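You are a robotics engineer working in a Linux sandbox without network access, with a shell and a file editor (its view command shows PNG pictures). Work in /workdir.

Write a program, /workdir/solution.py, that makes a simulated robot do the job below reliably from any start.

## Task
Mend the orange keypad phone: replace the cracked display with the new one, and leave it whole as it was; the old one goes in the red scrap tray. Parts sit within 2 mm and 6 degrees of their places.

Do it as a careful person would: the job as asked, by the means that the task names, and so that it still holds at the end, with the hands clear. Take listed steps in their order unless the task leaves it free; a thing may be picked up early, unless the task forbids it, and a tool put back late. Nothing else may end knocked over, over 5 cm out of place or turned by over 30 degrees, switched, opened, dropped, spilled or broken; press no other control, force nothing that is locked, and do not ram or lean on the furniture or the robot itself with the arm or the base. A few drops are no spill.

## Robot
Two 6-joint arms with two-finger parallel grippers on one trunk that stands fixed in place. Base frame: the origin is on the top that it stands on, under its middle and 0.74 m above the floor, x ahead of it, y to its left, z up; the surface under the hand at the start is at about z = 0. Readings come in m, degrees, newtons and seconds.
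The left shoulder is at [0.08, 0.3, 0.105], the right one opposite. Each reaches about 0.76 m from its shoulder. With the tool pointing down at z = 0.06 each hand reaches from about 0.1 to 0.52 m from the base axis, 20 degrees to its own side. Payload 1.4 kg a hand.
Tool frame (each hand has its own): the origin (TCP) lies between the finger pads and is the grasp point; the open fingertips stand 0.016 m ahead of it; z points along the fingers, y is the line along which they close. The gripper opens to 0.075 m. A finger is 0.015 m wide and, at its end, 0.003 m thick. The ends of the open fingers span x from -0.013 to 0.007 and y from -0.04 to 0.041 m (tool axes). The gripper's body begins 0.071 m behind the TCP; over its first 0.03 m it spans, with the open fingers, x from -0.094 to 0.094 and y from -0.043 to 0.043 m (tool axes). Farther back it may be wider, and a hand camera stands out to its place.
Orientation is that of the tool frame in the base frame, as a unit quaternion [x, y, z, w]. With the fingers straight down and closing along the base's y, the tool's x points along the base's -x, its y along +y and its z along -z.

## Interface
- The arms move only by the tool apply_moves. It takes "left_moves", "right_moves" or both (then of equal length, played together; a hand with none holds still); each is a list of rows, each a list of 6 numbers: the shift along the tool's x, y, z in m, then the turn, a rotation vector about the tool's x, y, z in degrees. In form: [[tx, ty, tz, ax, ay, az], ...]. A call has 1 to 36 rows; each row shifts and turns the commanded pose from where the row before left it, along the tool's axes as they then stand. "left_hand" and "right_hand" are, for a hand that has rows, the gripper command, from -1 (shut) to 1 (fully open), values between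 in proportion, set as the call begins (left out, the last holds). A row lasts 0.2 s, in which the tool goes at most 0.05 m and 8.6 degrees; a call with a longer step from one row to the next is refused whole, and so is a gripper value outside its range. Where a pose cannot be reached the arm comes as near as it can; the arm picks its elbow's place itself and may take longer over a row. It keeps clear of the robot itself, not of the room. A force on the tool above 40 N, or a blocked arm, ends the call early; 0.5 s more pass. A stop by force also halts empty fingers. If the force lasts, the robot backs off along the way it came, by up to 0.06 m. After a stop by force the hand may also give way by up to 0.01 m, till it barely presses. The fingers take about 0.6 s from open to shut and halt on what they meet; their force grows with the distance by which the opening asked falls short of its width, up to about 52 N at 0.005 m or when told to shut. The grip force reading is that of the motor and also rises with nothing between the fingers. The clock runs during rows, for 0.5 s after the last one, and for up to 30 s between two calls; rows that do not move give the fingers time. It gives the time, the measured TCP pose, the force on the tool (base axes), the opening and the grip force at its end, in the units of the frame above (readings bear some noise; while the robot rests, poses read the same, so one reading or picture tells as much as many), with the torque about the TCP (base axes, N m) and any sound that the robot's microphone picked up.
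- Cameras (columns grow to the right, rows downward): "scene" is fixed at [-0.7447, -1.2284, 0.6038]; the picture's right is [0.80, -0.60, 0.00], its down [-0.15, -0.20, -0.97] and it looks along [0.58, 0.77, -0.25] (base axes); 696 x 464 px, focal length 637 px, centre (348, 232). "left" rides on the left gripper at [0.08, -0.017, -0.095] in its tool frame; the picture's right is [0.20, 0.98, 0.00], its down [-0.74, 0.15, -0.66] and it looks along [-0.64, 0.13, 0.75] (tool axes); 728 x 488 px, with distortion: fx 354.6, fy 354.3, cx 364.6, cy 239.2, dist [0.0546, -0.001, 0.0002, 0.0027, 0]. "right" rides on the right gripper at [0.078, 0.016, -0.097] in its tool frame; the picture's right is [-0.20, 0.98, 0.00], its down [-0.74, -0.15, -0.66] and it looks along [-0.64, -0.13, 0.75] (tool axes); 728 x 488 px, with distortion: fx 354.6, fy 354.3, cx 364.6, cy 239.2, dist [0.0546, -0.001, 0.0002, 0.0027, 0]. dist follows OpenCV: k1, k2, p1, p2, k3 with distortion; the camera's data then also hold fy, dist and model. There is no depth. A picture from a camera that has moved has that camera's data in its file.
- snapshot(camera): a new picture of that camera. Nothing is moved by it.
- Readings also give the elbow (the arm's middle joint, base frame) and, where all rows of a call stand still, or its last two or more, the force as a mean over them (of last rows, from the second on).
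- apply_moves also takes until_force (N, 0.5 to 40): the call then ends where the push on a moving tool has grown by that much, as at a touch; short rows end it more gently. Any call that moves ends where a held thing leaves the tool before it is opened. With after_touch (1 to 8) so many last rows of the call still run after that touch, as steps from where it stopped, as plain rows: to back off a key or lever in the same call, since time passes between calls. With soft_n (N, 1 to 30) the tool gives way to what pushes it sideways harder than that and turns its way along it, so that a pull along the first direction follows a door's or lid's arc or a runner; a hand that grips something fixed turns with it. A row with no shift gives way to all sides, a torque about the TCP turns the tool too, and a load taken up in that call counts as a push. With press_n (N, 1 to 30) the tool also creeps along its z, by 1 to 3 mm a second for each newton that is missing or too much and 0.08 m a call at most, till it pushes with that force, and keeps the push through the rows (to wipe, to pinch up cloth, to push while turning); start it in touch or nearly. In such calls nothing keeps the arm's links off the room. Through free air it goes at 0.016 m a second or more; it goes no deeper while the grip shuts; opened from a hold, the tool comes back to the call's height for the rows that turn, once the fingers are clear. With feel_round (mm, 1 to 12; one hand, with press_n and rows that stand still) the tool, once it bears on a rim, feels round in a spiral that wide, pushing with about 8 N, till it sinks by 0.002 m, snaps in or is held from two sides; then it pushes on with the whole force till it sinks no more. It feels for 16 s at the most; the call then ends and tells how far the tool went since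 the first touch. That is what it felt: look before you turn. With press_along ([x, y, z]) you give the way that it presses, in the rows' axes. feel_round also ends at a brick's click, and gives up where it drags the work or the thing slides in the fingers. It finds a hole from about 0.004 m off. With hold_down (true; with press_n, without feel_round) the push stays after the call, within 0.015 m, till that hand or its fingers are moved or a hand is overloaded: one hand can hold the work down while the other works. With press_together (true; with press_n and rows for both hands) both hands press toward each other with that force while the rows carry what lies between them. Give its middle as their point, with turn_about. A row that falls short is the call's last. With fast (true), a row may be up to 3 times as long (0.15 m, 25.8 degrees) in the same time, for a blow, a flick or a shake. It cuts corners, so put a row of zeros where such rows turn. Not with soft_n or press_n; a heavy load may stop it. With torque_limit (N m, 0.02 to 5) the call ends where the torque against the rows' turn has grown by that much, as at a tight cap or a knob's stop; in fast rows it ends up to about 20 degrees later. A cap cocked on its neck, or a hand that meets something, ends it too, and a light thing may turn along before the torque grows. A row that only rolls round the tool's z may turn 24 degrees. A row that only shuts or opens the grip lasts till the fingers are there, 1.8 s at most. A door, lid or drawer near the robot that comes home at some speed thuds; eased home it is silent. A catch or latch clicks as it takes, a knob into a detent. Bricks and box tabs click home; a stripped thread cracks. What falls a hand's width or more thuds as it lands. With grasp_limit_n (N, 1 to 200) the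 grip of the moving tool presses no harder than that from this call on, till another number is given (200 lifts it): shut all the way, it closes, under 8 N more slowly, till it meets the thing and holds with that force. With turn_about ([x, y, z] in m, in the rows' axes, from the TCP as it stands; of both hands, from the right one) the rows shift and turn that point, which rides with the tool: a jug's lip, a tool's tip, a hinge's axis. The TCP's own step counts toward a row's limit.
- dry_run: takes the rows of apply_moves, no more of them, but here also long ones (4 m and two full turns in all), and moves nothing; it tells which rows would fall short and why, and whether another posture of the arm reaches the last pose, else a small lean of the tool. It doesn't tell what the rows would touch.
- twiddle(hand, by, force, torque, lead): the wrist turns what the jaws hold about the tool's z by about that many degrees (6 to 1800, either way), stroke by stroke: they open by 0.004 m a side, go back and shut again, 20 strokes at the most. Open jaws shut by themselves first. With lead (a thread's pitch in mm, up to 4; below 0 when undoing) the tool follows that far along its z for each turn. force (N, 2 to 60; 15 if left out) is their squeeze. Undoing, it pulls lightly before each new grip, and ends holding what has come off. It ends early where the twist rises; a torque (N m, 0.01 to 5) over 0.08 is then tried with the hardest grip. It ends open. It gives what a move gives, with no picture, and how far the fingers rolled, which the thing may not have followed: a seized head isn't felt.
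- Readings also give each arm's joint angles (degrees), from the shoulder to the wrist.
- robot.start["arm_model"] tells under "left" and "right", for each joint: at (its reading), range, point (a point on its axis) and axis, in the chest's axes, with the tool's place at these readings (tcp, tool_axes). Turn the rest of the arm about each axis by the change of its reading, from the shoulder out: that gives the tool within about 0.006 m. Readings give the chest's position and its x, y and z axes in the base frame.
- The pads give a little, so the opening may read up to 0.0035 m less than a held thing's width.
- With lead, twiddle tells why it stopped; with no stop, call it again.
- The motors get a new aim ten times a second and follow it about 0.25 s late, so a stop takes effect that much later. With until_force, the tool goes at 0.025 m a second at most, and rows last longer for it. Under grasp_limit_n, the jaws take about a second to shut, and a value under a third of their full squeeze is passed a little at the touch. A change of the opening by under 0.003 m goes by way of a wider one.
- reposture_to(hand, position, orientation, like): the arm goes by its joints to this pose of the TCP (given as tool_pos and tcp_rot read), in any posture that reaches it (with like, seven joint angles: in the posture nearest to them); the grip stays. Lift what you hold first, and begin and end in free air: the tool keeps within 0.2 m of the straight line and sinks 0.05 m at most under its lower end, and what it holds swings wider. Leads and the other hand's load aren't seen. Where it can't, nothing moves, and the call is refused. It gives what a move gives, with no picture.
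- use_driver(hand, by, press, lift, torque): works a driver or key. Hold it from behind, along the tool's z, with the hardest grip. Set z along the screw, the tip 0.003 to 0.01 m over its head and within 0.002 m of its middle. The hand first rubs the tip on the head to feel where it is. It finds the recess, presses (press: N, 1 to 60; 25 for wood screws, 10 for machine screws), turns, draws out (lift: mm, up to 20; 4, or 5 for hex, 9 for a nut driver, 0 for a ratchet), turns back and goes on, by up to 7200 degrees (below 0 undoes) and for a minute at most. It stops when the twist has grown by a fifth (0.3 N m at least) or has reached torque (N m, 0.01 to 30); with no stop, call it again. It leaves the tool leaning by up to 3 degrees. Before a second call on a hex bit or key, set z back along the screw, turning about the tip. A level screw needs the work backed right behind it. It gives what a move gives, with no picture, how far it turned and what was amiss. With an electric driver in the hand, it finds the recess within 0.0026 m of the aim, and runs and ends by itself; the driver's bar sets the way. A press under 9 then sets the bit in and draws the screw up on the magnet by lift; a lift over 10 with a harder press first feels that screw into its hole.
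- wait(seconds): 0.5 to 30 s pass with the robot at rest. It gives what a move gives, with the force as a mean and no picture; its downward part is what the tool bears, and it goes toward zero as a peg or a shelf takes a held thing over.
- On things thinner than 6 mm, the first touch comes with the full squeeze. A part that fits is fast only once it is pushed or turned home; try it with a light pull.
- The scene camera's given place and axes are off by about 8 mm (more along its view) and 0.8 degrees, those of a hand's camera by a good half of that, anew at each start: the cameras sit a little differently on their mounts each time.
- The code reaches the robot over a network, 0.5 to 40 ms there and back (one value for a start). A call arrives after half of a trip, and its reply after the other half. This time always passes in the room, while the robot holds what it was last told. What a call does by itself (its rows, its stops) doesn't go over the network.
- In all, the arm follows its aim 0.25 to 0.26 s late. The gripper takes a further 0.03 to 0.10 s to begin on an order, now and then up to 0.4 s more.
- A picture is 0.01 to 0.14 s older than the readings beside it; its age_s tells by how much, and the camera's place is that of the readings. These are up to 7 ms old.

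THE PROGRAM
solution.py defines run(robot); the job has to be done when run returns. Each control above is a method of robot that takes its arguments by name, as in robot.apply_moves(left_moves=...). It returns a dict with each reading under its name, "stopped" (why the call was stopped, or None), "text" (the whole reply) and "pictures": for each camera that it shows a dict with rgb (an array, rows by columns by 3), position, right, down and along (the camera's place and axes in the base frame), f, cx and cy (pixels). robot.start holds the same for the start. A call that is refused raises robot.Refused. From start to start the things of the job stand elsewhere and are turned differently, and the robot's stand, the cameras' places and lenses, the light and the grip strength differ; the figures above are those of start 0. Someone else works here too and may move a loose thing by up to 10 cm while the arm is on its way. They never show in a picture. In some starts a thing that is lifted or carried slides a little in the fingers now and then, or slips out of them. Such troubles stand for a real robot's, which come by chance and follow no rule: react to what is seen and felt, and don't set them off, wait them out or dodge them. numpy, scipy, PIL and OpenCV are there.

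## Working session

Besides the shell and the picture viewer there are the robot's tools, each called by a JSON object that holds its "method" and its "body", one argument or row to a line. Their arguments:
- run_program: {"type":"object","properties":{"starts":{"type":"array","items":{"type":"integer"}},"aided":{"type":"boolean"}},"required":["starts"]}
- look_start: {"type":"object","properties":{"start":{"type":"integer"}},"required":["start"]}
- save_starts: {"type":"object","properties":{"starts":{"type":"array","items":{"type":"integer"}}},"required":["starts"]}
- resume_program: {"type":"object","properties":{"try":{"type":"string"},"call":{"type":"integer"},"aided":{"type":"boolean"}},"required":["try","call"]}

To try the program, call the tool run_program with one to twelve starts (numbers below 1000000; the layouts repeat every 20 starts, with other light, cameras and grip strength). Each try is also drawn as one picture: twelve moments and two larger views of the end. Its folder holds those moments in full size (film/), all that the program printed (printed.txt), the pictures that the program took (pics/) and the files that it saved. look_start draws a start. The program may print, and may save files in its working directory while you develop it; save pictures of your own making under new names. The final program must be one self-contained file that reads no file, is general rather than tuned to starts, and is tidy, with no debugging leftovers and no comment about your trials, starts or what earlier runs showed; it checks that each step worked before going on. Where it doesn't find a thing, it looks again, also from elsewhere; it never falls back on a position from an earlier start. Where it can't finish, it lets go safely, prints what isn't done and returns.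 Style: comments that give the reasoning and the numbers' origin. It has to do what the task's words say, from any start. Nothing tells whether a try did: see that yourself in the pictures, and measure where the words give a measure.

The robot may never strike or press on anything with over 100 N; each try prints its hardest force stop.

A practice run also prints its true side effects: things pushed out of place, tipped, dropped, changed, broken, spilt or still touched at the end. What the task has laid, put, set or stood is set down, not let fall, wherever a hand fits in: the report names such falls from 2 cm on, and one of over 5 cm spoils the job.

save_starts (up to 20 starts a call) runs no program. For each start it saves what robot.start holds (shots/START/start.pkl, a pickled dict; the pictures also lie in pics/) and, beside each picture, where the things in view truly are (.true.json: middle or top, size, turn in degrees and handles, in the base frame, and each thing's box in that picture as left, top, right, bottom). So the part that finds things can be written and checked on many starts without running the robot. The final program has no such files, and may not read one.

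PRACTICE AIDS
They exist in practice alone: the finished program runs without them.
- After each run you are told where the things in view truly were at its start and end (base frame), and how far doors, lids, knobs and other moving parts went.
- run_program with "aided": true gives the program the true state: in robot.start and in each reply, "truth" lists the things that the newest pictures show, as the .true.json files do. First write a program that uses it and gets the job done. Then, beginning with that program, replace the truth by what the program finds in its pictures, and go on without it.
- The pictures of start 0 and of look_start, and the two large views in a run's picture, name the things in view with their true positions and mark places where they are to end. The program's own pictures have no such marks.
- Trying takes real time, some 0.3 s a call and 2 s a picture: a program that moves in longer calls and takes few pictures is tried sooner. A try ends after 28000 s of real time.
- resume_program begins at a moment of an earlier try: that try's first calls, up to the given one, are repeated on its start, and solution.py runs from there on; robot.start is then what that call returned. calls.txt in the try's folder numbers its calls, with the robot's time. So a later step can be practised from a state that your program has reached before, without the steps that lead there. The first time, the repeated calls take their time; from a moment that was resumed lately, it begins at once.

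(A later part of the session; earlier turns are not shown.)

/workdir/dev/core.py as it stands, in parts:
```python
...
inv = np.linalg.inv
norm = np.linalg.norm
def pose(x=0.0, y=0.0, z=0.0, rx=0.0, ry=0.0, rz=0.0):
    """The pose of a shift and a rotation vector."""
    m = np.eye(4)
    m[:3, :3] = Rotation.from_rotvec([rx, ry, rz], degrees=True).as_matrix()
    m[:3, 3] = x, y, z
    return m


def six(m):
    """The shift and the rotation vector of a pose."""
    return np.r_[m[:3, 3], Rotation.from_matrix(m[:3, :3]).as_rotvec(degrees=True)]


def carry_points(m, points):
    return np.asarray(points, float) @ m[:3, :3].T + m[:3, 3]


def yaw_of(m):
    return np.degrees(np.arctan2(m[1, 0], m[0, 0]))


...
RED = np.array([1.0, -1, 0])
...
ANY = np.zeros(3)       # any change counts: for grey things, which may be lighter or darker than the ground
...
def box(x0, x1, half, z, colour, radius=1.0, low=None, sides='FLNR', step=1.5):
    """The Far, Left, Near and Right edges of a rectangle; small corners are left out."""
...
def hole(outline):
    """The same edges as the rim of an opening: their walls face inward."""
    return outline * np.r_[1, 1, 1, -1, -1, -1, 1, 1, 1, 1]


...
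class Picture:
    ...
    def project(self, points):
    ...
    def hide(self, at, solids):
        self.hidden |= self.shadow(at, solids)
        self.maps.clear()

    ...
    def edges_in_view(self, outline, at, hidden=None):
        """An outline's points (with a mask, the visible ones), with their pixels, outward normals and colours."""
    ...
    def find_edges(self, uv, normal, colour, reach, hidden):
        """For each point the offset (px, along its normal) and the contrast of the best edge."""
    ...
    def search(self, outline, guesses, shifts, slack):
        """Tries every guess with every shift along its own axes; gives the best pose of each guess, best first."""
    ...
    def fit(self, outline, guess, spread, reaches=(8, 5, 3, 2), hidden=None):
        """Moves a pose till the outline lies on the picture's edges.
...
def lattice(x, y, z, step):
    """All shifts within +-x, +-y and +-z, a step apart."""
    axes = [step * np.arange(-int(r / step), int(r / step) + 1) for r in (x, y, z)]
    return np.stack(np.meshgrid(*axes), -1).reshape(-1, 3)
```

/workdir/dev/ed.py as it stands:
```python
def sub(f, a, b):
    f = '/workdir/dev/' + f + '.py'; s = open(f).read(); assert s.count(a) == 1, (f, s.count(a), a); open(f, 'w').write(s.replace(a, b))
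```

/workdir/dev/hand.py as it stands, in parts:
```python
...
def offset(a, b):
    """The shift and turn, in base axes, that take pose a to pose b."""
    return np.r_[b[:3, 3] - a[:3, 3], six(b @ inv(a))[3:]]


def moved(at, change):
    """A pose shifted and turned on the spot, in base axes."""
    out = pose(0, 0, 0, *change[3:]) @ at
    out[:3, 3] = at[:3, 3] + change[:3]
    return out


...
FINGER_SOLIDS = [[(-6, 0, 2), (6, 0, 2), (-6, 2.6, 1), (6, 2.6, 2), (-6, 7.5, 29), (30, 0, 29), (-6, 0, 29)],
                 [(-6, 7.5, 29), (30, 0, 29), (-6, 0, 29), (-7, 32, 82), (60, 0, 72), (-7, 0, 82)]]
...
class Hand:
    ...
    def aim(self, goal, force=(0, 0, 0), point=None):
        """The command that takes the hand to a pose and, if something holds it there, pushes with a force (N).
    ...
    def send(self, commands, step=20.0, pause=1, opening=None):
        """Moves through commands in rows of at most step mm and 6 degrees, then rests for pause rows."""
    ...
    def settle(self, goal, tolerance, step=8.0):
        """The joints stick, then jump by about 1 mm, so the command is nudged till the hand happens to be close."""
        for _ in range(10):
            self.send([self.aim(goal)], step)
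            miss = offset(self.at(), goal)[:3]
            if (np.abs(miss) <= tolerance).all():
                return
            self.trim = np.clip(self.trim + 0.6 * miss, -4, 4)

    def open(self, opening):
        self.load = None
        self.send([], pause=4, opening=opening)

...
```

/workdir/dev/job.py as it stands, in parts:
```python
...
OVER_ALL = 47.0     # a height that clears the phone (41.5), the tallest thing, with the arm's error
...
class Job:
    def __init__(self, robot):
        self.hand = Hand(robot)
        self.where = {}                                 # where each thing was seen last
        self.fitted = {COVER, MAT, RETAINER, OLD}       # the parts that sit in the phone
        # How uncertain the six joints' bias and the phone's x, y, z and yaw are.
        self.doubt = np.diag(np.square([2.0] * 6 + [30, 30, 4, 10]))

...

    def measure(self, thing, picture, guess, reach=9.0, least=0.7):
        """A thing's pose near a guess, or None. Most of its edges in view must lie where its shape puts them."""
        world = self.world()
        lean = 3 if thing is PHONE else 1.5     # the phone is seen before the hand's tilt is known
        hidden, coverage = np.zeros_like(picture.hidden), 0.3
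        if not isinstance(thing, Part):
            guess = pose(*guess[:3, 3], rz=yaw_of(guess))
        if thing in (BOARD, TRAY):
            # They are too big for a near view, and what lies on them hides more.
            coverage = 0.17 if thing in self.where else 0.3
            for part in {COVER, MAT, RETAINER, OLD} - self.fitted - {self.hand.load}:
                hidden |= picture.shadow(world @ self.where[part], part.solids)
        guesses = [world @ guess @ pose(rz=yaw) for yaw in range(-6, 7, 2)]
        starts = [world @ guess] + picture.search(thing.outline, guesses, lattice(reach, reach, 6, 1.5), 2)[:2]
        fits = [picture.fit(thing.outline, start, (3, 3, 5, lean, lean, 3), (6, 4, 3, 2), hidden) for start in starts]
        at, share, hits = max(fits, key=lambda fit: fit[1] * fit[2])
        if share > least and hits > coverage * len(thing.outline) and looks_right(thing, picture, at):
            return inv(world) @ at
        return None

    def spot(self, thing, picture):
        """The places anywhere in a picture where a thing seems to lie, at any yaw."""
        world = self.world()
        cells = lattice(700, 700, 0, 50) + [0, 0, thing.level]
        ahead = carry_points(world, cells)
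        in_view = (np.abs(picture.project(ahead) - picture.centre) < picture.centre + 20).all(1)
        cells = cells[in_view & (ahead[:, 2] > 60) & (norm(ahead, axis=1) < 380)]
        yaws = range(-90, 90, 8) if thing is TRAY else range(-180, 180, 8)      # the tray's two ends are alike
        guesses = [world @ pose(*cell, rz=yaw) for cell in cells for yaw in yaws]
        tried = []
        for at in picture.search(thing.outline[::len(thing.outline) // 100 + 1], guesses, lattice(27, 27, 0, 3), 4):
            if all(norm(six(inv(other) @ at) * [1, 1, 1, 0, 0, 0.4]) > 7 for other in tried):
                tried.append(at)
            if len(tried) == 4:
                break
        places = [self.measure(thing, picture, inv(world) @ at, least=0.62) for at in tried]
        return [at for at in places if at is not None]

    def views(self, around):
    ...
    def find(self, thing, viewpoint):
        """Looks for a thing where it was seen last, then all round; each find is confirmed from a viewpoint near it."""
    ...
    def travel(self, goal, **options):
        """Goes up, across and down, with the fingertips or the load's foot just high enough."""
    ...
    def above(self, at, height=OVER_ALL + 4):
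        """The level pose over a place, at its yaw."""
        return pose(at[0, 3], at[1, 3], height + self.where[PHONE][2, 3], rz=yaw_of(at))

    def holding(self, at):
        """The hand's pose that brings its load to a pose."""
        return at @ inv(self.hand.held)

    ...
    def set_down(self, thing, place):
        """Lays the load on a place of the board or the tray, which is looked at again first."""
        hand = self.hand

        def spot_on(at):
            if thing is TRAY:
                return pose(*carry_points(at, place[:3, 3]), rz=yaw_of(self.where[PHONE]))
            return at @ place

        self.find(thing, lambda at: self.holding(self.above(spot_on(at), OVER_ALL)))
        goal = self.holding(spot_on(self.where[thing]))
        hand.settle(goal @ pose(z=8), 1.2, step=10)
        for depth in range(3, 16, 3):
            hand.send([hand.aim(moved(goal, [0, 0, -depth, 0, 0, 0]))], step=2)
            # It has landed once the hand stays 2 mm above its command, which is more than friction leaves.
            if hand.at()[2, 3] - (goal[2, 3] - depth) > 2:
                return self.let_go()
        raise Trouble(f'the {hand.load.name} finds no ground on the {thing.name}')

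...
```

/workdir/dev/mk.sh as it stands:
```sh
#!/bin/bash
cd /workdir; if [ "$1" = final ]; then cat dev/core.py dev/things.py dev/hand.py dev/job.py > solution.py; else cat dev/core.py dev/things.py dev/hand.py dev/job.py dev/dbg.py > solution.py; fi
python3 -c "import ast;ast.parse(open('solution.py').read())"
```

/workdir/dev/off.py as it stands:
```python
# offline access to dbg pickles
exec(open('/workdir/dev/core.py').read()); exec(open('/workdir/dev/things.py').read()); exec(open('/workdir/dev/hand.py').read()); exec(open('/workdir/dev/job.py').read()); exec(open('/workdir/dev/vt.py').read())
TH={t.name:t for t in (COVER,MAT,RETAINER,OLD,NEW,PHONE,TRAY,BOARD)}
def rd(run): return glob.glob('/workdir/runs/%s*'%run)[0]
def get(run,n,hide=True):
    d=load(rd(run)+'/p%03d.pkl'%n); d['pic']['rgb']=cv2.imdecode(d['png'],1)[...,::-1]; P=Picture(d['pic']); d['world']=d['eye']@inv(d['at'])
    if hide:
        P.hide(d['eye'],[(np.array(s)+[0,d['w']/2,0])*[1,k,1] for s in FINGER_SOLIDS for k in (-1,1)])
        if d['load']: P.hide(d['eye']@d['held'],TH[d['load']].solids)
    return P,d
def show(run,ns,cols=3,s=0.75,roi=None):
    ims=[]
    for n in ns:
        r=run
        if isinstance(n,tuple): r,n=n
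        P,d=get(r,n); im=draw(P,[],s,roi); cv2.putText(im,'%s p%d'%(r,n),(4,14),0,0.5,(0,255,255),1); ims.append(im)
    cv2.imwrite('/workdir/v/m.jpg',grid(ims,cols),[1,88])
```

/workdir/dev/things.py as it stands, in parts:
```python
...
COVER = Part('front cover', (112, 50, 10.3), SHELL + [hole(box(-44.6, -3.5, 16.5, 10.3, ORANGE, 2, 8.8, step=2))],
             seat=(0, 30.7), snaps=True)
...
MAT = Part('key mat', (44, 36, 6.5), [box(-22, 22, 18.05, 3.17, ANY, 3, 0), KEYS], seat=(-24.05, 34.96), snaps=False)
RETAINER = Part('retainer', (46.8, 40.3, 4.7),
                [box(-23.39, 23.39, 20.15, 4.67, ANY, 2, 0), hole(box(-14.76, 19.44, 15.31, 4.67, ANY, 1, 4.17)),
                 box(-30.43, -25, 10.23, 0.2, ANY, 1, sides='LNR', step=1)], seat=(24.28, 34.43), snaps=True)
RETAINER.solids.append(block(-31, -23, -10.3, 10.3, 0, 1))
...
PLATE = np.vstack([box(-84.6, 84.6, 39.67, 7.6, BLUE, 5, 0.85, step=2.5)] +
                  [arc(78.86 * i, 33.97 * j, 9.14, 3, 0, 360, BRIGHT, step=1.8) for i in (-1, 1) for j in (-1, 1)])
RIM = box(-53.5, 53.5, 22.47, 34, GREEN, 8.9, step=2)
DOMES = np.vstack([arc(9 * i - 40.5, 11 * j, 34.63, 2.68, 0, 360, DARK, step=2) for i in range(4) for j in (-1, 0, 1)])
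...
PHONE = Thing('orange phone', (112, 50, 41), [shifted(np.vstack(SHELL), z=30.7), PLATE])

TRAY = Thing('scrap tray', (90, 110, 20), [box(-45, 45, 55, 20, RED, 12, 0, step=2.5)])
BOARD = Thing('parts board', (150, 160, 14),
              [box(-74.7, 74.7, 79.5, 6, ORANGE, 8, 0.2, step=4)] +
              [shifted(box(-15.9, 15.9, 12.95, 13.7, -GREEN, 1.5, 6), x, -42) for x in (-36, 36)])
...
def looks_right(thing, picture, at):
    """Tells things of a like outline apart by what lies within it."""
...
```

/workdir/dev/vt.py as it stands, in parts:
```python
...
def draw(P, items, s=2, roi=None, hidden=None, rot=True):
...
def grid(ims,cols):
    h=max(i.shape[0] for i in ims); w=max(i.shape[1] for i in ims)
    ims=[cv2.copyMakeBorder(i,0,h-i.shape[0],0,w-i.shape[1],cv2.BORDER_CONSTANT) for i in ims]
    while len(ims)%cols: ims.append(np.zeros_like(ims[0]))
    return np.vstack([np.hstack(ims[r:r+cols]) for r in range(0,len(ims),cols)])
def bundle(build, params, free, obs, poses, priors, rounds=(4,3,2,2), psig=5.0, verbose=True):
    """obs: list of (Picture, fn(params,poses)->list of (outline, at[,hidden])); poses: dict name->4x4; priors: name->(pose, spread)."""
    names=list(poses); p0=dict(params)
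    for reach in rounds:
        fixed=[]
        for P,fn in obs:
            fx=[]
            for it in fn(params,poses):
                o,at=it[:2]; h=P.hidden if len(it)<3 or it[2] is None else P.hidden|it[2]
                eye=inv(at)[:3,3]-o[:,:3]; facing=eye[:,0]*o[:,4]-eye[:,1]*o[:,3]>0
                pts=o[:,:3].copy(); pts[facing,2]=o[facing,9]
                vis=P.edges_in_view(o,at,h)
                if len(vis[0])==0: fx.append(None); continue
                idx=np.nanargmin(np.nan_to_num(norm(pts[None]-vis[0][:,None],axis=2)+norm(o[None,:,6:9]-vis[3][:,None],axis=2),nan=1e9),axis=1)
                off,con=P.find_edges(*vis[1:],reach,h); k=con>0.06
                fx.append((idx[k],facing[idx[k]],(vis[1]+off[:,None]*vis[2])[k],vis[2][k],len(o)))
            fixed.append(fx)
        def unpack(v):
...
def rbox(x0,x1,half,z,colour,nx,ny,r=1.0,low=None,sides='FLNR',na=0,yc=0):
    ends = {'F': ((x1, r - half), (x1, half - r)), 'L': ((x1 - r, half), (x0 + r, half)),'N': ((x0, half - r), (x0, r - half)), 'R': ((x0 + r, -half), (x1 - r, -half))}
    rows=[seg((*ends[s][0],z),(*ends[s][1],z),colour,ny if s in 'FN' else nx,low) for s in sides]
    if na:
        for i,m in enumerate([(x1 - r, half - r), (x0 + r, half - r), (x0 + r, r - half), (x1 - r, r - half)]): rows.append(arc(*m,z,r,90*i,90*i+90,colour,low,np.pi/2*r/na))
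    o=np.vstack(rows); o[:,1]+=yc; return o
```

```bash
cd /workdir; grep -v "None hand None" runs/025*/log.txt | sed -n '/bring.*retainer parts/,$p' | cut -c1-165 | head -90
```

```text
bring t=78 real=115 c68 retainer parts board
  p16 measure retainer 0.90/0.90 guess [21.2  2.3 35.2 -0.7] [24.1 -1.1 34.4 -0.  -0.5  0.1] hand [-5.   5.  16.9 -0.   0.7 -0.9]
  p16 phone 0.94/0.70 rest [ 0.4  0.4  0.  -0.1  0.   0.1]
pick t=81 real=119 c71 retainer
  p17 measure retainer 0.90/0.90 guess [24.4  0.  34.4  0. ] [24.9  0.2 34.3 -0.4 -0.7 -0. ] hand [-0.9 -0.   1.   0.2  0.1  0.1]
  shut 38.6
  heard pop
  p18 held 0.88/0.70 [ 1.1  0.2 -0.4 -0.  -0.1  0.1]
set_down t=90 real=131 c80 parts board
  p19 held 0.80/0.63 [ 1.8  0.  -1.4  0.1 -0.6 -0.3]
  p20 held 0.80/0.63 [-0.4 -0.1  1.5 -0.   2.  -0.2]
  p20 measure parts board 1.00/0.41 guess [ -0.9 164.4  -2.2   3.3] [  1.3 163.4   0.3   0.5   0.2   0.2] hand [-2.4 -4.2 43.6 -0.6  0.1 -0.8]
  p20 measure parts board 0.66/0.17 guess [ -0.4 175.3  -2.2 179.3] [  0.6 164.    1.3   0.9   0.  179.9] hand [  1.9   5.2  42.6   0.4  -0.  179.4]
  p21 held 0.78/0.62 [ 1.2 -0.1 -0.6  0.  -0.  -0.3]
  p22 held 0.74/0.59 [-0.6 -0.2  1.7  0.   2.1  0. ]
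  p23 held 0.89/0.70 [ 1.4  0.3 -0.9 -0.2 -0.2  0.4]
  p23 measure parts board 1.00/0.50 guess [ -0.9 164.4  -2.2   3.3] [  1.2 164.7  -0.2   0.7   0.4   0.3] hand [-28.4  51.4  44.7  -0.4  -0.1  -0.7]
  p23 measure parts board 0.68/0.35 guess [ -1.5  81.3  -2.2 179.3] [   1.5   80.8   -1.    -0.8    1.  -179.8] hand [  28.5 -135.2   44.5    0.3   -0.6  179.4]
  p24 held 0.81/0.64 [ 1.4  0.1 -1.   0.  -0.2 -0.3]
  p25 held 0.74/0.59 [ 1.  -0.  -0.4 -0.   0.2 -0.2]
  p26 held 0.84/0.67 [ 1.3 -0.  -0.8 -0.2  0.1 -0.4]
  p26 measure parts board 0.94/0.17 guess [  3.  167.9  -2.2  -4.7] [  1.6 163.8   0.7   0.1   0.3   0. ] hand [69.1 48.3 46.3  0.1 -0.5 -0.5]
  p26 measure parts board 0.96/0.17 guess [ -0.7 161.4  -2.2   3.3] [  1.6 163.7   0.7   0.1   0.3   0.1] hand [69.1 48.3 46.3  0.1 -0.5 -0.6]
  p27 held 0.82/0.65 [ 1.  -0.  -0.6 -0.1  0.2 -0.4]
  p28 held 0.82/0.65 [ 1.  -0.  -0.6 -0.1  0.2 -0.4]
  p29 held 0.82/0.65 [ 1.2 -0.  -0.7 -0.1  0.1 -0. ]
  p29 measure parts board 0.99/0.47 guess [ -1.1 167.4  -2.2   3.3] [  0.1 165.9   0.1   0.5   0.6   0.3] hand [-122.9   51.6   44.1   -0.4   -0.3   -0.7]
  p29 measure parts board 0.99/0.47 guess [  2.5 162.   -2.2  -4.7] [ -0.  165.9   0.2   0.5   0.6   0.3] hand [-122.8   51.5   44.    -0.4   -0.3   -0.7]
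  p29 measure parts board 0.72/0.27 guess [  5.5 166.3  -2.2 179.3] [ -2.7 168.5   2.6   1.6   0.4 179.9] hand [120.8 -47.5  41.3   1.2   0.6 179.7]
  p30 held 0.82/0.65 [ 1.8  0.  -1.6 -0.1 -0.6 -0.4]
  p31 held 0.81/0.64 [ 1.1 -0.1 -0.6 -0.1  0.1 -0.3]
  p32 held 0.73/0.58 [ 1.2  0.1 -0.3 -0.3 -1.  -0.2]
  p32 measure parts board 0.99/0.49 guess [  2.5 162.   -2.2  -4.7] [ -0.3 159.9   0.4   0.    0.1   0. ] hand [ -28.2 -164.1   46.2   -0.1   -0.1   -0.5]
  p32 measure parts board 0.66/0.35 guess [ -0.8 160.5  -2.2 -84.7] [  6.6 161.8  -9.4   0.2   0.4 -89.8] hand [165.4 -35.5  57.1  -0.3  -0.4  89.3]
  p33 held 0.81/0.64 [ 1.  -0.1 -0.6 -0.2  0.1 -0.4]
  p34 held 0.84/0.66 [ 1.2  0.1 -0.6 -0.2 -0.4 -0.3]
  p34 measure parts board 0.71/0.33 guess [  6.6 161.8  -9.4 -89.8] [  1.9 150.   -9.2   1.3  -0.4 -89.9] hand [33.4 12.9 57.5 -0.7 -0.7  1. ]
let_go t=164 real=263 c140
  p36 measure retainer 0.80/0.80 guess [ 13.4 110.2   4.8 -76.7] [  9.  108.9  16.3   2.9  -3.5 -81.4] hand [ 3.2  4.9 95.4 -3.2  3.6 80.4]
  p37 measure retainer 0.72/0.72 guess [  9.  108.9  16.3 -81.4] [ 12.4 107.6   9.1   5.6  -3.5 -82.8] hand [-2.7  1.6 41.6 -6.3 -0.8  1.5]
bring t=179 real=284 c153 cracked display scrap tray
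  p38 measure cracked display 0.95/0.95 guess [19.6  1.4 34.8 -0.1] [24.1  0.2 34.7 -0.1 -0.1 -0. ] hand [-5.7  2.2 16.5 -0.3  0.1 -0.3]
  p38 phone 0.96/0.75 rest [ 0.2  0.1  0.1 -0.   0.1  0.1]
pick t=184 real=290 c156 cracked display
  p39 measure cracked display 0.95/0.95 guess [23.9 -0.1 34.8  0. ] [24.2 -0.3 34.7  0.1 -0.1  0.1] hand [-1.4  0.4  0.7 -0.4  0.3 -0.4]
  shut 32.6
  p40 held 0.92/0.61 [ 1.6  0.2 -0.6  0.5 -0.2  0.1]
set_down t=194 real=303 c166 scrap tray
  p41 held 0.91/0.60 [ 1.6  0.2 -0.7  0.5 -0.2  0.1]
  p41 measure scrap tray 0.82/0.64 guess [  71.2 -151.    -5.4   -0.3] [  70.  -150.6   -3.2    1.2    0.7    0.3] hand [-1.6  1.7 51.7 -2.  -0.7 -0.2]
let_go t=202 real=316 c172
  p42 measure cracked display 0.88/0.88 guess [  70.2 -150.8    5.1    0.1] [  70.5 -149.7    5.8   -0.1   -0.     0.1] hand [-1.2  0.6 46.5 -0.2 -0.   0. ]
bring t=208 real=325 c179 new display orange phone
  p43 measure new display 0.97/0.97 guess [-95.8 -88.6  13.3 -16.9] [-94.  -92.6  16.1  -0.2   0.  -16.7] hand [-2.4  5.7 36.8 -0.1  0.  -0.5]
  misfit new display 123.83 -18.32 [-118.1  -92.6  -18.4   -0.2    0.   -16.7] poppop FREE
pick t=212 real=330 c182 new display
  p44 measure new display 1.00/1.00 guess [-94.  -92.6  16.1 -16.7] [-93.9 -93.   15.5  -0.4  -0.  -16.6] hand [0.  1.6 1.2 0.  0.1 0. ]
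  shut 32.6
  p45 held 0.92/0.63 [-0.   0.1 -1.  -0.5 -0.   0.2]
insert t=220 real=343 c190 new display
  p46 held 0.94/0.65 [ 0.1  0.1 -1.3 -0.5 -0.2  0. ]
  p46 phone 1.00/0.53 rest [-0.3 -0.5  0.  -0.   0.  -0.1]
  p47 held 1.00/0.69 [ 0.1  0.1 -1.2 -0.4 -0.2 -0. ]
  p47 phone 0.95/0.53 rest [-0.1  0.6  0.3  0.   0.1  0.1]
  misfit new display 0.36 0.61 [0.3 0.3 0.5 0.1 0.3 0.2]  IN
let_go t=233 real=368 c198
  p48 measure new display 1.00/1.00 guess [24.4  0.3 35.   0.2] [24.4  0.8 34.7  0.  -0.1  0.2] hand [-1.5  0.6 15.9  0.   0.1  0.2]
  p48 phone 0.96/0.70 rest [-0.1  0.   0.1  0.1  0.  -0.1]
  misfit new display 0.29 0.23 [ 0.3  0.2  0.1  0.1 -0.1  0. ]  FREE
bring t=238 real=376 c205 retainer orange phone
  p49 measure retainer 0.71/0.71 guess [ 13.3 107.5   9.3 -82.9] [ 11.9 106.8   8.    7.   -4.9 -82.6] hand [-0.9  7.3 41.6 -7.8 -0.9 -0. ]
  misfit retainer 147.70 -23.40 [-12.4 106.8 -26.5   7.   -4.9 -82.6]  FREE
pick t=244 real=382 c208 retainer
TROUBLE the retainer is no longer between the fingers | t 255.2 stopped None heard None hand [ 11.5 107.2  17.    7.1  -4.6 -82.3]
recover t=255 real=401 c221
bring t=258 real=405 c223 retainer orange phone
  p52 measure retainer 0.79/0.79 guess [ 11.5 111.4   4.9 -84.8] [ 10.  109.   16.4   2.   -3.9 -82.4] hand [ 3.4  7.7 94.8 -2.3  3.7 81.4]
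  p54 measure retainer 0.64/0.64 guess [ 44.3 -10.2   4.9   3.2] [ 48.4 -14.1  -1.5   3.7  -2.6   2.2] hand [-65.2 129.  108.1  -3.9   2.7  -3.3]
  p65 measure retainer 0.75/0.75 guess [ -2.5  36.5   4.9 -92.8] [ -1.   36.3   2.4  -1.5  -0.9 -90.5] hand [ 262.5 -125.2  103.3    1.1    0.8   89.7]
TROUBLE cannot find the retainer | t 334.6 stopped None heard None hand [ -2.2  36.4  53.   -0.1  -0.1 -90.7]
recover t=335 real=513 c272
bring t=336 real=514 c273 retainer orange phone
  p67 measure retainer 0.73/0.73 guess [ 11.9 106.8   8.  -82.6] [ 12.8 108.7   8.7   8.7  -6.2 -82.4] hand [ 0.5  6.5 42.8 -9.7 -1.  -0. ]
  misfit retainer 149.52 -21.97 [-11.5 108.7 -25.8   8.7  -6.2 -82.4]  FREE
pick t=338 real=516 c276 retainer
  p68 measure retainer 0.80/0.80 guess [ 12.8 108.7   8.7 -82.4] [ 13.3 108.9  13.7  13.3 -12.  -82. ] hand [-0.5 -0.6  4.1 -7.4  2.  -0.1]
  p69 measure retainer 0.95/0.95 guess [ 13.3 108.9  13.7 -82. ] [ 14.  109.5  14.3  16.8 -15.2 -81. ] hand [-0.3  0.2  7.  -5.2  1.1 -0.4]
  p70 measure retainer 0.93/0.93 guess [ 14.  109.5  14.3 -81. ] [ 15.3 110.4  14.5  18.2 -16.  -80.4] hand [-0.3  0.6  9.2 -2.   0.8 -0.3]
  p71 measure retainer 0.90/0.90 guess [ 15.3 110.4  14.5 -80.4] [ 16.7 110.5  14.1  18.7 -16.3 -80.1] hand [-0.4  0.7 10.  -1.1  1.1 -0.4]
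  p72 measure retainer 0.92/0.92 guess [ 16.7 110.5  14.1 -80.1] [ 17.4 111.1  13.1  18.7 -16.  -79.9] hand [-0.4  0.8 10.2 -0.7  1.  -0.4]
```

```bash
cd /workdir; cat > /tmp/a.py <<'EOF'
exec(open('/workdir/dev/off.py').read())
ims=[]
for n in (18,20,22,25,36,69):
    P,d=get('025',n,False)
    at=d['eye']@d['held'] if d['load'] else d['world']@d['where']['retainer']
    u,v=P.project(at[:3,3]); w=55
    im=draw(P,[],4,(u-w,u+w,v-w,v+w)); ims.append(im)
cv2.imwrite('v/m.jpg',grid(ims,3))
EOF
python3 /tmp/a.py
```

```text
(no output)
```

View /workdir/v/m.jpg

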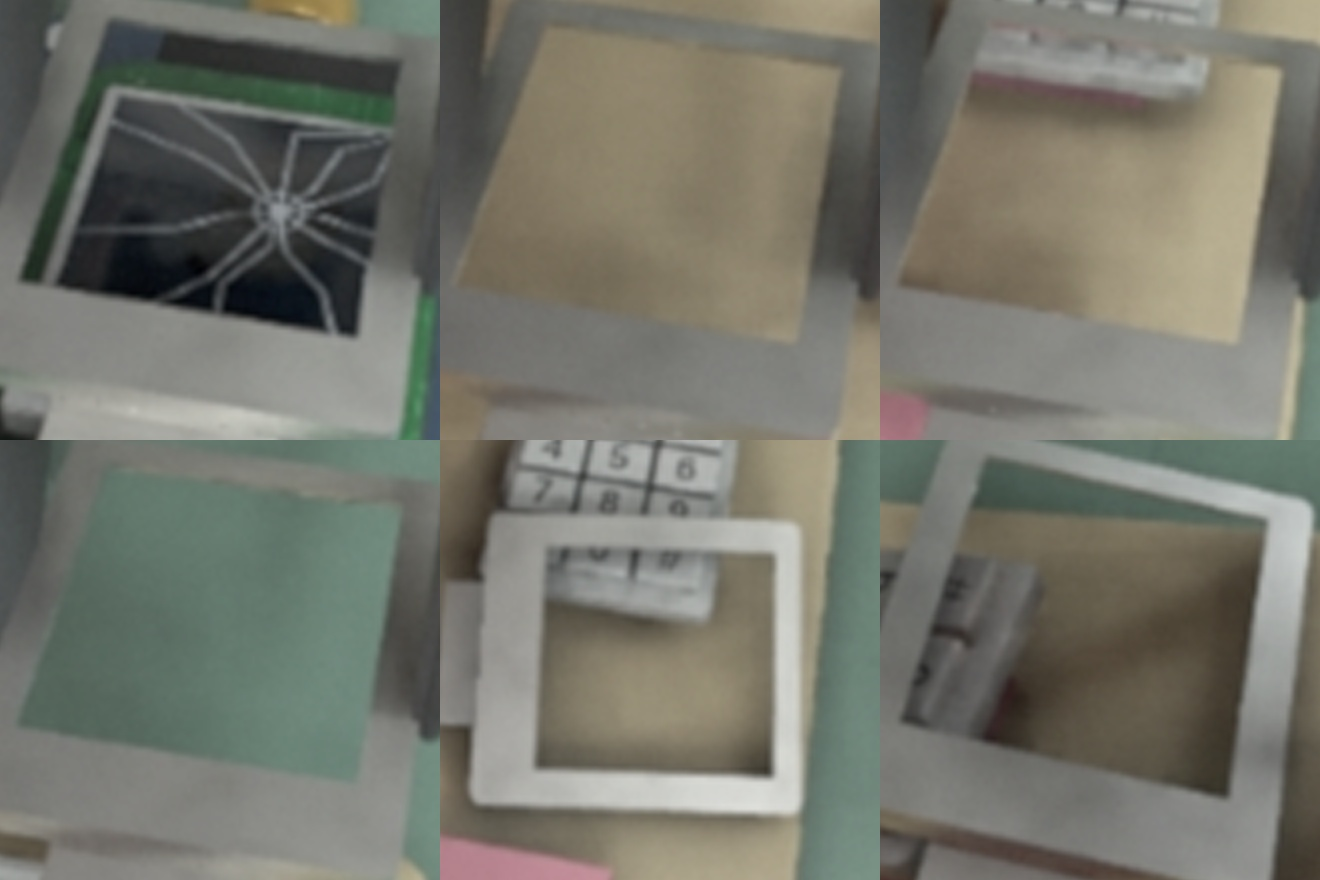

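```bash
cd /workdir; cat > /tmp/a.py <<'EOF'
exec(open('/workdir/dev/off.py').read())
names=['oF','oL','oN','oR','wF','wL','wN','wR','tL','tN','tR']
segs=[box(-23.39,23.39,20.15,4.67,ANY,2,0,sides=s) for s in 'FLNR']+[hole(box(-14.76,19.44,15.31,4.67,ANY,1,4.17,sides=s)) for s in 'FLNR']+[box(-30.43,-25,10.23,.2,ANY,1,sides=s,step=1) for s in 'LNR']
print(names)
for n in (18,19,20,21,22,23,25,27,30,32):
    P,d=get('025',n,False); P.hide(d['eye'],[(np.array(s)+[0,d['w']/2,0])*[1,k,1] for s in FINGER_SOLIDS for k in (-1,1)])
    at=d['eye']@pose(1.1,0,-.6,0,0,-.3); o=[]
    for s in segs:
        pts,uv,nn,c=P.edges_in_view(s,at,P.hidden)
        if len(uv)<2: o.append('     -     '); continue
        off,con=P.find_edges(uv,nn,c,3,P.hidden); o.append('%4.1f~%.1f/%02d'%(np.median(off),np.std(off),100*np.median(con)))
    print(n,' '.join(o))
ims=[]
for n in (20,22,25):
    P,d=get('025',n,False); at=d['eye']@pose(1.1,0,-.6,0,0,-.3);P.hide(d['eye'],[(np.array(s)+[0,d['w']/2,0])*[1,k,1] for s in FINGER_SOLIDS for k in (-1,1)])
    u,v=P.project(at[:3,3]); w=86
    ims.append(draw(P,[(RETAINER.outline,at)],3,(u-w+10,u+w-10,v-w,v+w-20)))
cv2.imwrite('v/m.jpg',grid(ims,3))
EOF
python3 /tmp/a.py
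```

```text
['oF', 'oL', 'oN', 'oR', 'wF', 'wL', 'wN', 'wR', 'tL', 'tN', 'tR']
18  0.1~0.3/29  0.2~0.0/65 -0.2~1.9/11 -0.3~0.1/61 -0.2~0.3/59 -0.7~0.3/61  0.8~0.3/131  0.3~0.5/46 -0.2~0.1/91  0.3~0.1/104  0.1~0.1/112
19  0.1~0.2/15 -0.4~0.3/09 -0.8~1.2/07 -0.5~0.3/13  0.3~0.3/17 -1.4~0.8/11  0.2~0.2/14 -0.3~0.2/37 -0.5~0.7/13 -0.2~0.2/15 -0.5~0.0/19
20  0.0~0.1/18 -0.5~0.1/33 -1.7~1.2/12 -0.6~0.3/11  0.0~0.6/14 -1.3~0.6/27  0.3~0.2/11 -0.3~0.1/37 -0.5~0.7/12 -0.4~0.4/12 -0.5~0.1/13
21  0.1~0.2/14 -0.1~0.5/09 -1.6~1.2/05 -0.9~0.2/09  0.2~0.4/14 -1.5~0.8/12  0.1~0.2/15 -0.3~0.1/34 -1.1~0.3/15 -0.1~0.3/16 -0.5~0.1/18
22  0.0~0.7/22 -0.1~0.0/26 -1.7~1.1/14  2.0~0.2/42  0.1~1.3/14 -1.3~0.7/22  0.1~0.2/21 -0.4~0.2/54 -0.1~0.2/14 -0.0~0.3/16 -0.4~0.3/07
23  0.7~0.7/41 -0.1~0.0/38 -1.4~1.1/14 -0.5~0.2/10  0.4~0.1/73 -0.4~0.4/38  0.7~0.2/63  1.2~0.5/52 -0.6~0.0/41 -0.2~0.2/29 -0.1~0.1/86
25  0.0~0.2/13 -0.1~0.0/22 -1.4~1.0/11 -0.6~0.2/17  0.0~0.6/15 -0.5~0.5/11  0.2~0.2/25 -0.2~0.2/32 -0.5~0.1/15  2.1~1.1/40  0.5~0.2/13
27 -0.0~0.2/16  0.0~0.2/08 -0.8~1.1/06 -0.9~0.1/10  0.4~0.2/19 -1.0~0.9/10 -0.0~0.2/14 -0.3~0.2/35 -1.6~0.7/10 -0.0~0.3/16 -0.5~0.2/16
30 -0.0~0.2/15 -0.0~0.3/09 -0.9~1.3/06 -0.9~0.1/13  0.5~0.2/17 -1.0~0.8/10 -0.0~0.1/13 -0.3~0.1/35 -0.6~0.1/25  0.0~0.2/15 -0.1~0.2/16
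32  1.2~0.6/66  0.3~0.1/69 -0.4~1.8/11 -0.5~0.2/60  1.8~0.4/43 -1.0~0.7/27  0.2~0.2/35  0.2~0.6/48 -0.2~0.0/91  0.1~0.2/80 -0.2~0.0/99
```

View /workdir/v/m.jpg

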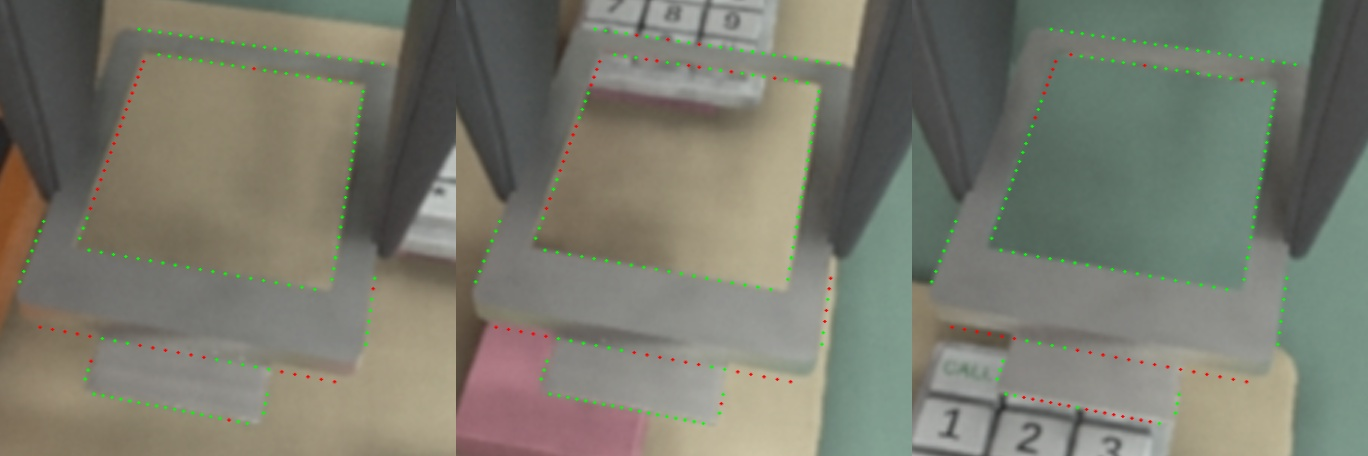

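```bash
cd /workdir; cat > dev/ba_ret.py <<'EOF'
exec(open('/workdir/dev/off.py').read())
nan=np.nan
def model(q):
    return np.vstack([rbox(-23.39,q['oF'],q['oW'],q['z'],ANY,28,24,2,nan,'FLR'),
      hole(rbox(q['wN'],q['wF'],q['wW'],q['z'],ANY,22,20,1,q['low'])),
      rbox(q['tN'],-25,q['tW'],q['tz'],ANY,4,16,1,None,'LNR')])
params=dict(oF=23.39,oW=20.15,z=4.67,wN=-14.76,wF=19.44,wW=15.31,low=4.17,tN=-30.43,tW=10.23,tz=0.2)
obs=[];poses={};pri={}
def pic(run,n):
    P,d=get(run,n,False); P.hide(d['eye'],[(np.array(s)+[0,d['w']/2,0])*[1,k,1] for s in FINGER_SOLIDS for k in (-1,1)]); return P,d
for run,ns,h in (('025',range(18,35),(1.1,0,-.6)),('024',range(19,40,2),(-.5,0,-.5))):
    poses[run]=pose(*h); pri[run]=(pose(*h),(2,.3,1,.5,1,.5))
    for n in ns:
        P,d=pic(run,n)
        if d['load']=='retainer': obs.append((P,lambda q,ps,e=d['eye'],r=run:[(model(q),e@ps[r])]))
for run,n in (('025',16),('025',17),('024',17),('024',18),('017',37),('017',38),('017',40)):
    P,d=pic(run,n); at,s,_=P.fit(np.vstack([PLATE,RIM,DOMES]),d['world']@d['where']['orange phone'],(2,2,2,1,1,1),(4,3,2)); k='%s_%d'%(run,n)
    poses[k]=at@RETAINER.seat; pri[k]=(poses[k],(.15,.15,.1,.1,.1,.1)); obs.append((P,lambda q,ps,k=k:[(model(q),ps[k])]))
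for n in (36,69,70):
    P,d=pic('025',n); k='f%d'%n; at=d['world']@d['where']['retainer']
    if n==36: at=P.search(RETAINER.outline,[at@pose(rz=r) for r in range(-8,9,2)],lattice(12,12,12,1.5),2)[0]
    poses[k]=P.fit(RETAINER.outline,at,(3,3,5,8,8,3),(6,4,3,2))[0]; obs.append((P,lambda q,ps,k=k:[(model(q),ps[k])]))
q,ps=bundle(None,params,list(params),obs,poses,pri,rounds=(3,2,2),psig=1)
print(six(ps['025']),six(ps['024']))
o=model(q)
for n in range(18,35):
    P,d=pic('025',n); r=P.fit(o,d['eye']@ps['025'],(2,.5,2,.7,3,.7),(3,2,2)); print(n,'%.2f'%r[1],six(inv(d['eye'])@r[0]).round(1),end=' | ')
EOF
python3 dev/ba_ret.py
cat > dev/ba_tray.py <<'EOF'
exec(open('/workdir/dev/off.py').read())
ims=[]
for run,n in (('025',3),('025',41),('025',42),('025',7)):
    P,d=get(run,n); at=d['world']@d['where'].get('scrap tray',d['where']['orange phone']@pose(70,-150,0)); 
    at=P.search(TRAY.outline,[at@pose(rz=r) for r in range(-8,9,2)],lattice(12,12,6,1.5),2)[0]
    r=P.fit(TRAY.outline,at,(3,3,5,1.5,1.5,3),(6,4,3,2)); print(r[1:])
    ims.append(draw(P,[(TRAY.outline,r[0])],0.9))
cv2.imwrite('v/m.jpg',grid(ims,2))
EOF
python3 dev/ba_tray.py
```

```text
reach 3 n 5960 median 0.179 in 0.931
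reach 2 n 5956 median 0.176 in 0.929
reach 2 n 5958 median 0.176 in 0.931
oF=23.21(0.14) oW=20.03(0.03) z=5.07(0.15) wN=-14.95(0.09) wF=20.06(0.14) wW=15.56(0.02) low=3.57(0.16) tN=-30.47(0.08) tW=10.13(0.02) tz=0.18(0.18)
[ 1.377  0.188 -1.073  0.16  -0.018  0.017] [-0.231  0.162 -0.955  0.461  0.287 -0.054]
18 0.96 [ 1.1  0.2 -0.6  0.2  0.2  0.3] | 19 0.90 [ 1.5  0.2 -1.2  0.1 -0.1 -0. ] | 20 0.93 [ 1.5  0.2 -1.2  0.3 -0.   0.1] | 21 0.90 [ 1.5  0.2 -1.2  0.1 -0.2 -0. ] | 22 0.86 [ 1.4  0.2 -1.1  0.1  0.  -0.1] | 23 0.95 [ 1.7  0.5 -1.4  0.1 -0.2  0.5] | 24 0.96 [ 1.5  0.2 -1.3  0.1 -0.1 -0. ] | 25 0.87 [ 1.2  0.2 -0.9  0.1  0.1  0.1] | 26 0.92 [ 1.5  0.2 -1.2  0.1  0.  -0.1] | 27 0.92 [ 1.4  0.2 -1.2  0.1 -0.1 -0.1] | 28 0.92 [ 1.4  0.2 -1.2  0.1 -0.1 -0.1] | 29 0.93 [ 1.6  0.2 -1.4  0.1 -0.2  0.1] | 30 0.95 [ 1.5  0.2 -1.4  0.1 -0.1 -0. ] | 31 0.96 [ 1.5  0.2 -1.3  0.1 -0.2  0. ] | 32 0.83 [ 1.3  0.3 -0.6  0.2 -0.5  0.1] | 33 0.94 [ 1.3  0.1 -1.1  0.1 -0.  -0. ] | 34 0.86 [ 1.4  0.3 -1.   0.2 -0.5 -0. ] | (np.float64(0.875968992248062), 113)
(np.float64(0.7033898305084746), 83)
(np.float64(0.8432835820895522), 113)
(np.float64(0.8333333333333334), 60)
```

View /workdir/v/m.jpg

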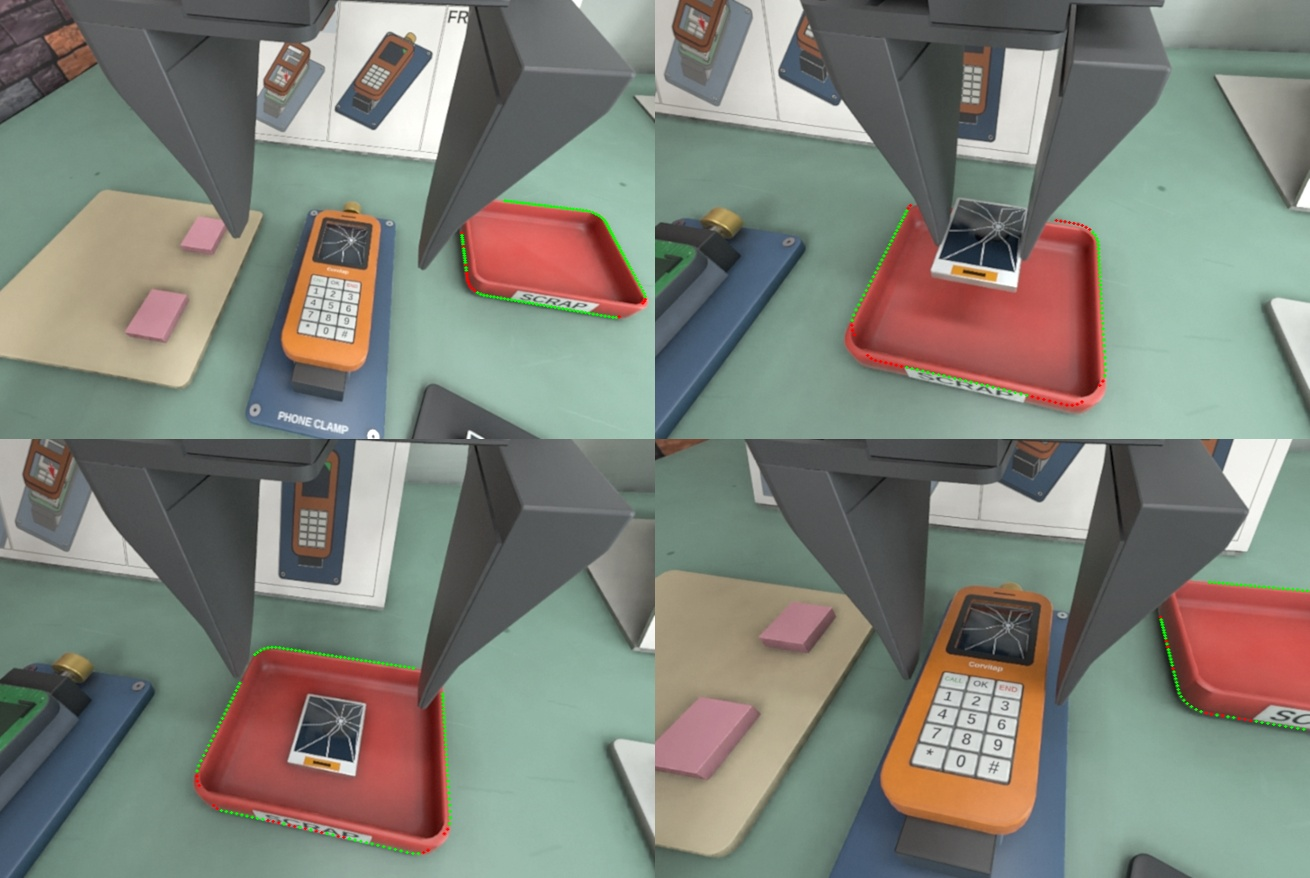

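```bash
cd /workdir; cat > dev/ba_tray.py <<'EOF'
exec(open('/workdir/dev/off.py').read())
def foot(o): o=o.copy(); o[:,2]=np.nan; return o
def model(q): return np.vstack([rbox(-q['x'],q['x'],q['y'],q['z'],RED,28,36,q['r'],np.nan,na=6), foot(rbox(-q['fx'],q['fx'],q['fy'],q['fz'],RED,28,36,q['fr'],None,na=6))])
params=dict(x=46.5,y=56.5,z=23,r=11,fx=44,fy=54,fz=1,fr=9)
obs=[];poses={};pri={}
for run,n in (('025',3),('025',41),('025',42),('025',7),('025',4),('025',5),('025',6),('024',3),('024',2),('017',4),('017',5),('017',6),('025',54)):
    P,d=get(run,n); ph=d['where']['orange phone'] if n>2 else None
    if ph is None: continue
    g=d['world']@ph@pose(70,-150,0.5)
    at=P.search(TRAY.outline,[g@pose(rz=r) for r in range(-2,3,2)],lattice(6,6,0,1.5),2)[0]
    r=P.fit(TRAY.outline,at,(3,3,.5,.5,.5,1),(6,4,3,2)); print(run,n,r[1:],six(inv(g)@r[0]))
    if r[2]<30: continue
    k='%s_%d'%(run,n); poses[k]=r[0]; pri[k]=(g,(3,3,.4,.3,.3,1)); obs.append((P,lambda q,ps,k=k:[(model(q),ps[k])]))
import numpy
q,ps=bundle(None,params,list(params),obs,poses,pri,rounds=(7,5,3,2,2),psig=2)
ims=[draw(P,fn(q,ps),0.9) for P,fn in obs[:4]]
cv2.imwrite('v/m.jpg',grid(ims,2))
EOF
sed -i 's/eye=inv(at)\[:3,3\]-o\[:,:3\]; facing/eye=inv(at)[:3,3]-o[:,:3]; facing/' dev/vt.py; python3 dev/ba_tray.py
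```

```text
025 3 (np.float64(0.6850393700787402), 87) [ 1.886  0.859 -1.176  1.691  1.36   0.336]
025 41 (np.float64(0.6694915254237288), 79) [ 2.687 -2.061 -0.435 -0.142  0.133  0.111]
025 42 (np.float64(0.849624060150376), 113) [-0.631 -1.408 -0.511 -0.071  0.483  0.239]
025 7 (np.float64(0.8857142857142857), 62) [ 0.345 -3.521 -0.822 -0.018  1.734 -1.268]
025 4 (np.float64(0.75), 96) [ 1.334 -0.224 -1.214  1.729  1.254  0.088]
025 5 (np.float64(0.7818181818181819), 43) [ 2.646  4.306 -0.004  0.017  0.015 -0.014]
025 6 (np.float64(0.9436619718309859), 67) [ 2.555 -1.476 -0.765  0.206  1.485 -0.774]
024 3 (np.float64(0.7086614173228346), 90) [ 2.261  0.796 -1.132  1.621  1.338  0.312]
017 4 (np.float64(0.75), 93) [ 0.688  0.042 -1.122  1.551  1.488  0.288]
017 5 (np.float64(0.8823529411764706), 90) [ 1.296 -1.224 -0.819  0.173  0.986 -0.378]
017 6 (np.float64(0.7586206896551724), 44) [ 1.069  5.478  0.01  -0.113 -0.018  0.251]
025 54 (np.float64(0.7636363636363637), 42) [-2.984  1.263 -0.067  0.013  0.079  0.094]
reach 7 n 1134 median 0.27 in 0.868
reach 5 n 1186 median 0.174 in 0.929
reach 3 n 1189 median 0.089 in 0.915
reach 2 n 1179 median 0.082 in 0.918
reach 2 n 1181 median 0.076 in 0.914
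x=46.08(0.15) y=55.50(0.13) z=18.01(0.31) r=12.21(0.30) fx=45.18(0.15) fy=54.27(0.12) fz=3.64(0.33) fr=11.43(0.22)
```

```bash
cd /workdir
python3 - <<'EOF'
exec(open('/workdir/dev/ed.py').read())
sub('things', """                [box(-23.39, 23.39, 20.15, 4.67, ANY, 2, 0), hole(box(-14.76, 19.44, 15.31, 4.67, ANY, 1, 4.17)),
                 box(-30.43, -25, 10.23, 0.2, ANY, 1, sides='LNR', step=1)], seat""",
"""                # Its steel walls mirror the ground, so their lower edges don't show.
                [box(-23.3, 23.21, 20.03, 5.07, ANY, 2, np.nan), hole(box(-14.95, 20.06, 15.56, 5.07, ANY, 1, 3.57)),
                 box(-30.47, -25, 10.13, 0.2, ANY, 1, sides='LNR', step=1)], seat""")
sub('things', "(46.8, 40.3, 4.7)", "(46.6, 40.2, 5.1)")
sub('things', "(90, 110, 20), [box(-45, 45, 55, 20, RED, 12, 0, step=2.5)]", "(91, 110, 18.3), [box(-45.7, 45.7, 55, 18.3, RED, 12, 3, step=2.5)]")
sub('job', "guess, reach=9.0, least=0.7):", "guess, reach=9.0, slack=0.0):")
sub('job', """        if share > least and hits > coverage * len(thing.outline) and looks_right(thing, picture, at):
            return inv(world) @ at
        return None
""", """        least = 0.85 if thing is BOARD else 0.72       # turned by 90 degrees, the board still matches to 0.7
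        if share > least - slack and hits > coverage * len(thing.outline) and looks_right(thing, picture, at):
            self.score = share
            return inv(world) @ at
        return None
""")
sub('job', """        places = [self.measure(thing, picture, inv(world) @ at, least=0.62) for at in tried]
        return [at for at in places if at is not None]
""", """        places = [(self.measure(thing, picture, inv(world) @ at, slack=0.07), self.score) for at in tried]
        return [at for at, _ in sorted(places, key=lambda place: -place[1]) if at is not None]
""")
sub('job', "        self.fitted = {COVER", "        self.score = 0\n        self.fitted = {COVER")
sub('job', """        self.find(thing, lambda at: self.holding(self.above(spot_on(at), OVER_ALL)))
        goal = self.holding(spot_on(self.where[thing]))
        hand.settle(goal @ pose(z=8), 1.2, step=10)
""", """        self.find(thing, lambda at: self.holding(self.above(spot_on(at, 0.4), OVER_ALL)))
        goal = self.holding(spot_on(self.where[thing]))
        self.travel(moved(goal, [0, 0, 8, 0, 0, 0]))
        hand.settle(moved(goal, [0, 0, 8, 0, 0, 0]), 1.5)
""")
sub('job', """        def spot_on(at):
            if thing is TRAY:
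                return pose(*carry_points(at, place[:3, 3]), rz=yaw_of(self.where[PHONE]))
            return at @ place
""", """        def spot_on(at, share=1.0):
            return pose(*carry_points(at, share * place[:3, 3]), rz=yaw_of(at if thing is BOARD else self.where[PHONE]))
""")
sub('hand', """        for _ in range(10):
            self.send([self.aim(goal)], step)
            miss = offset(self.at(), goal)[:3]
            if (np.abs(miss) <= tolerance).all():
                return
            self.trim = np.clip(self.trim + 0.6 * miss, -4, 4)
""", """        for _ in range(10):
            miss = offset(self.at(), goal)[:3]
            if (np.abs(miss) <= tolerance).all():
                return
            if norm(offset(self.command, self.aim(goal))[:3]) < 0.3:
                self.trim = np.clip(self.trim + 0.6 * miss, -4, 4)
            self.send([self.aim(goal)], step)
""")
EOF
dev/mk.sh
```

```text
(no output)
```

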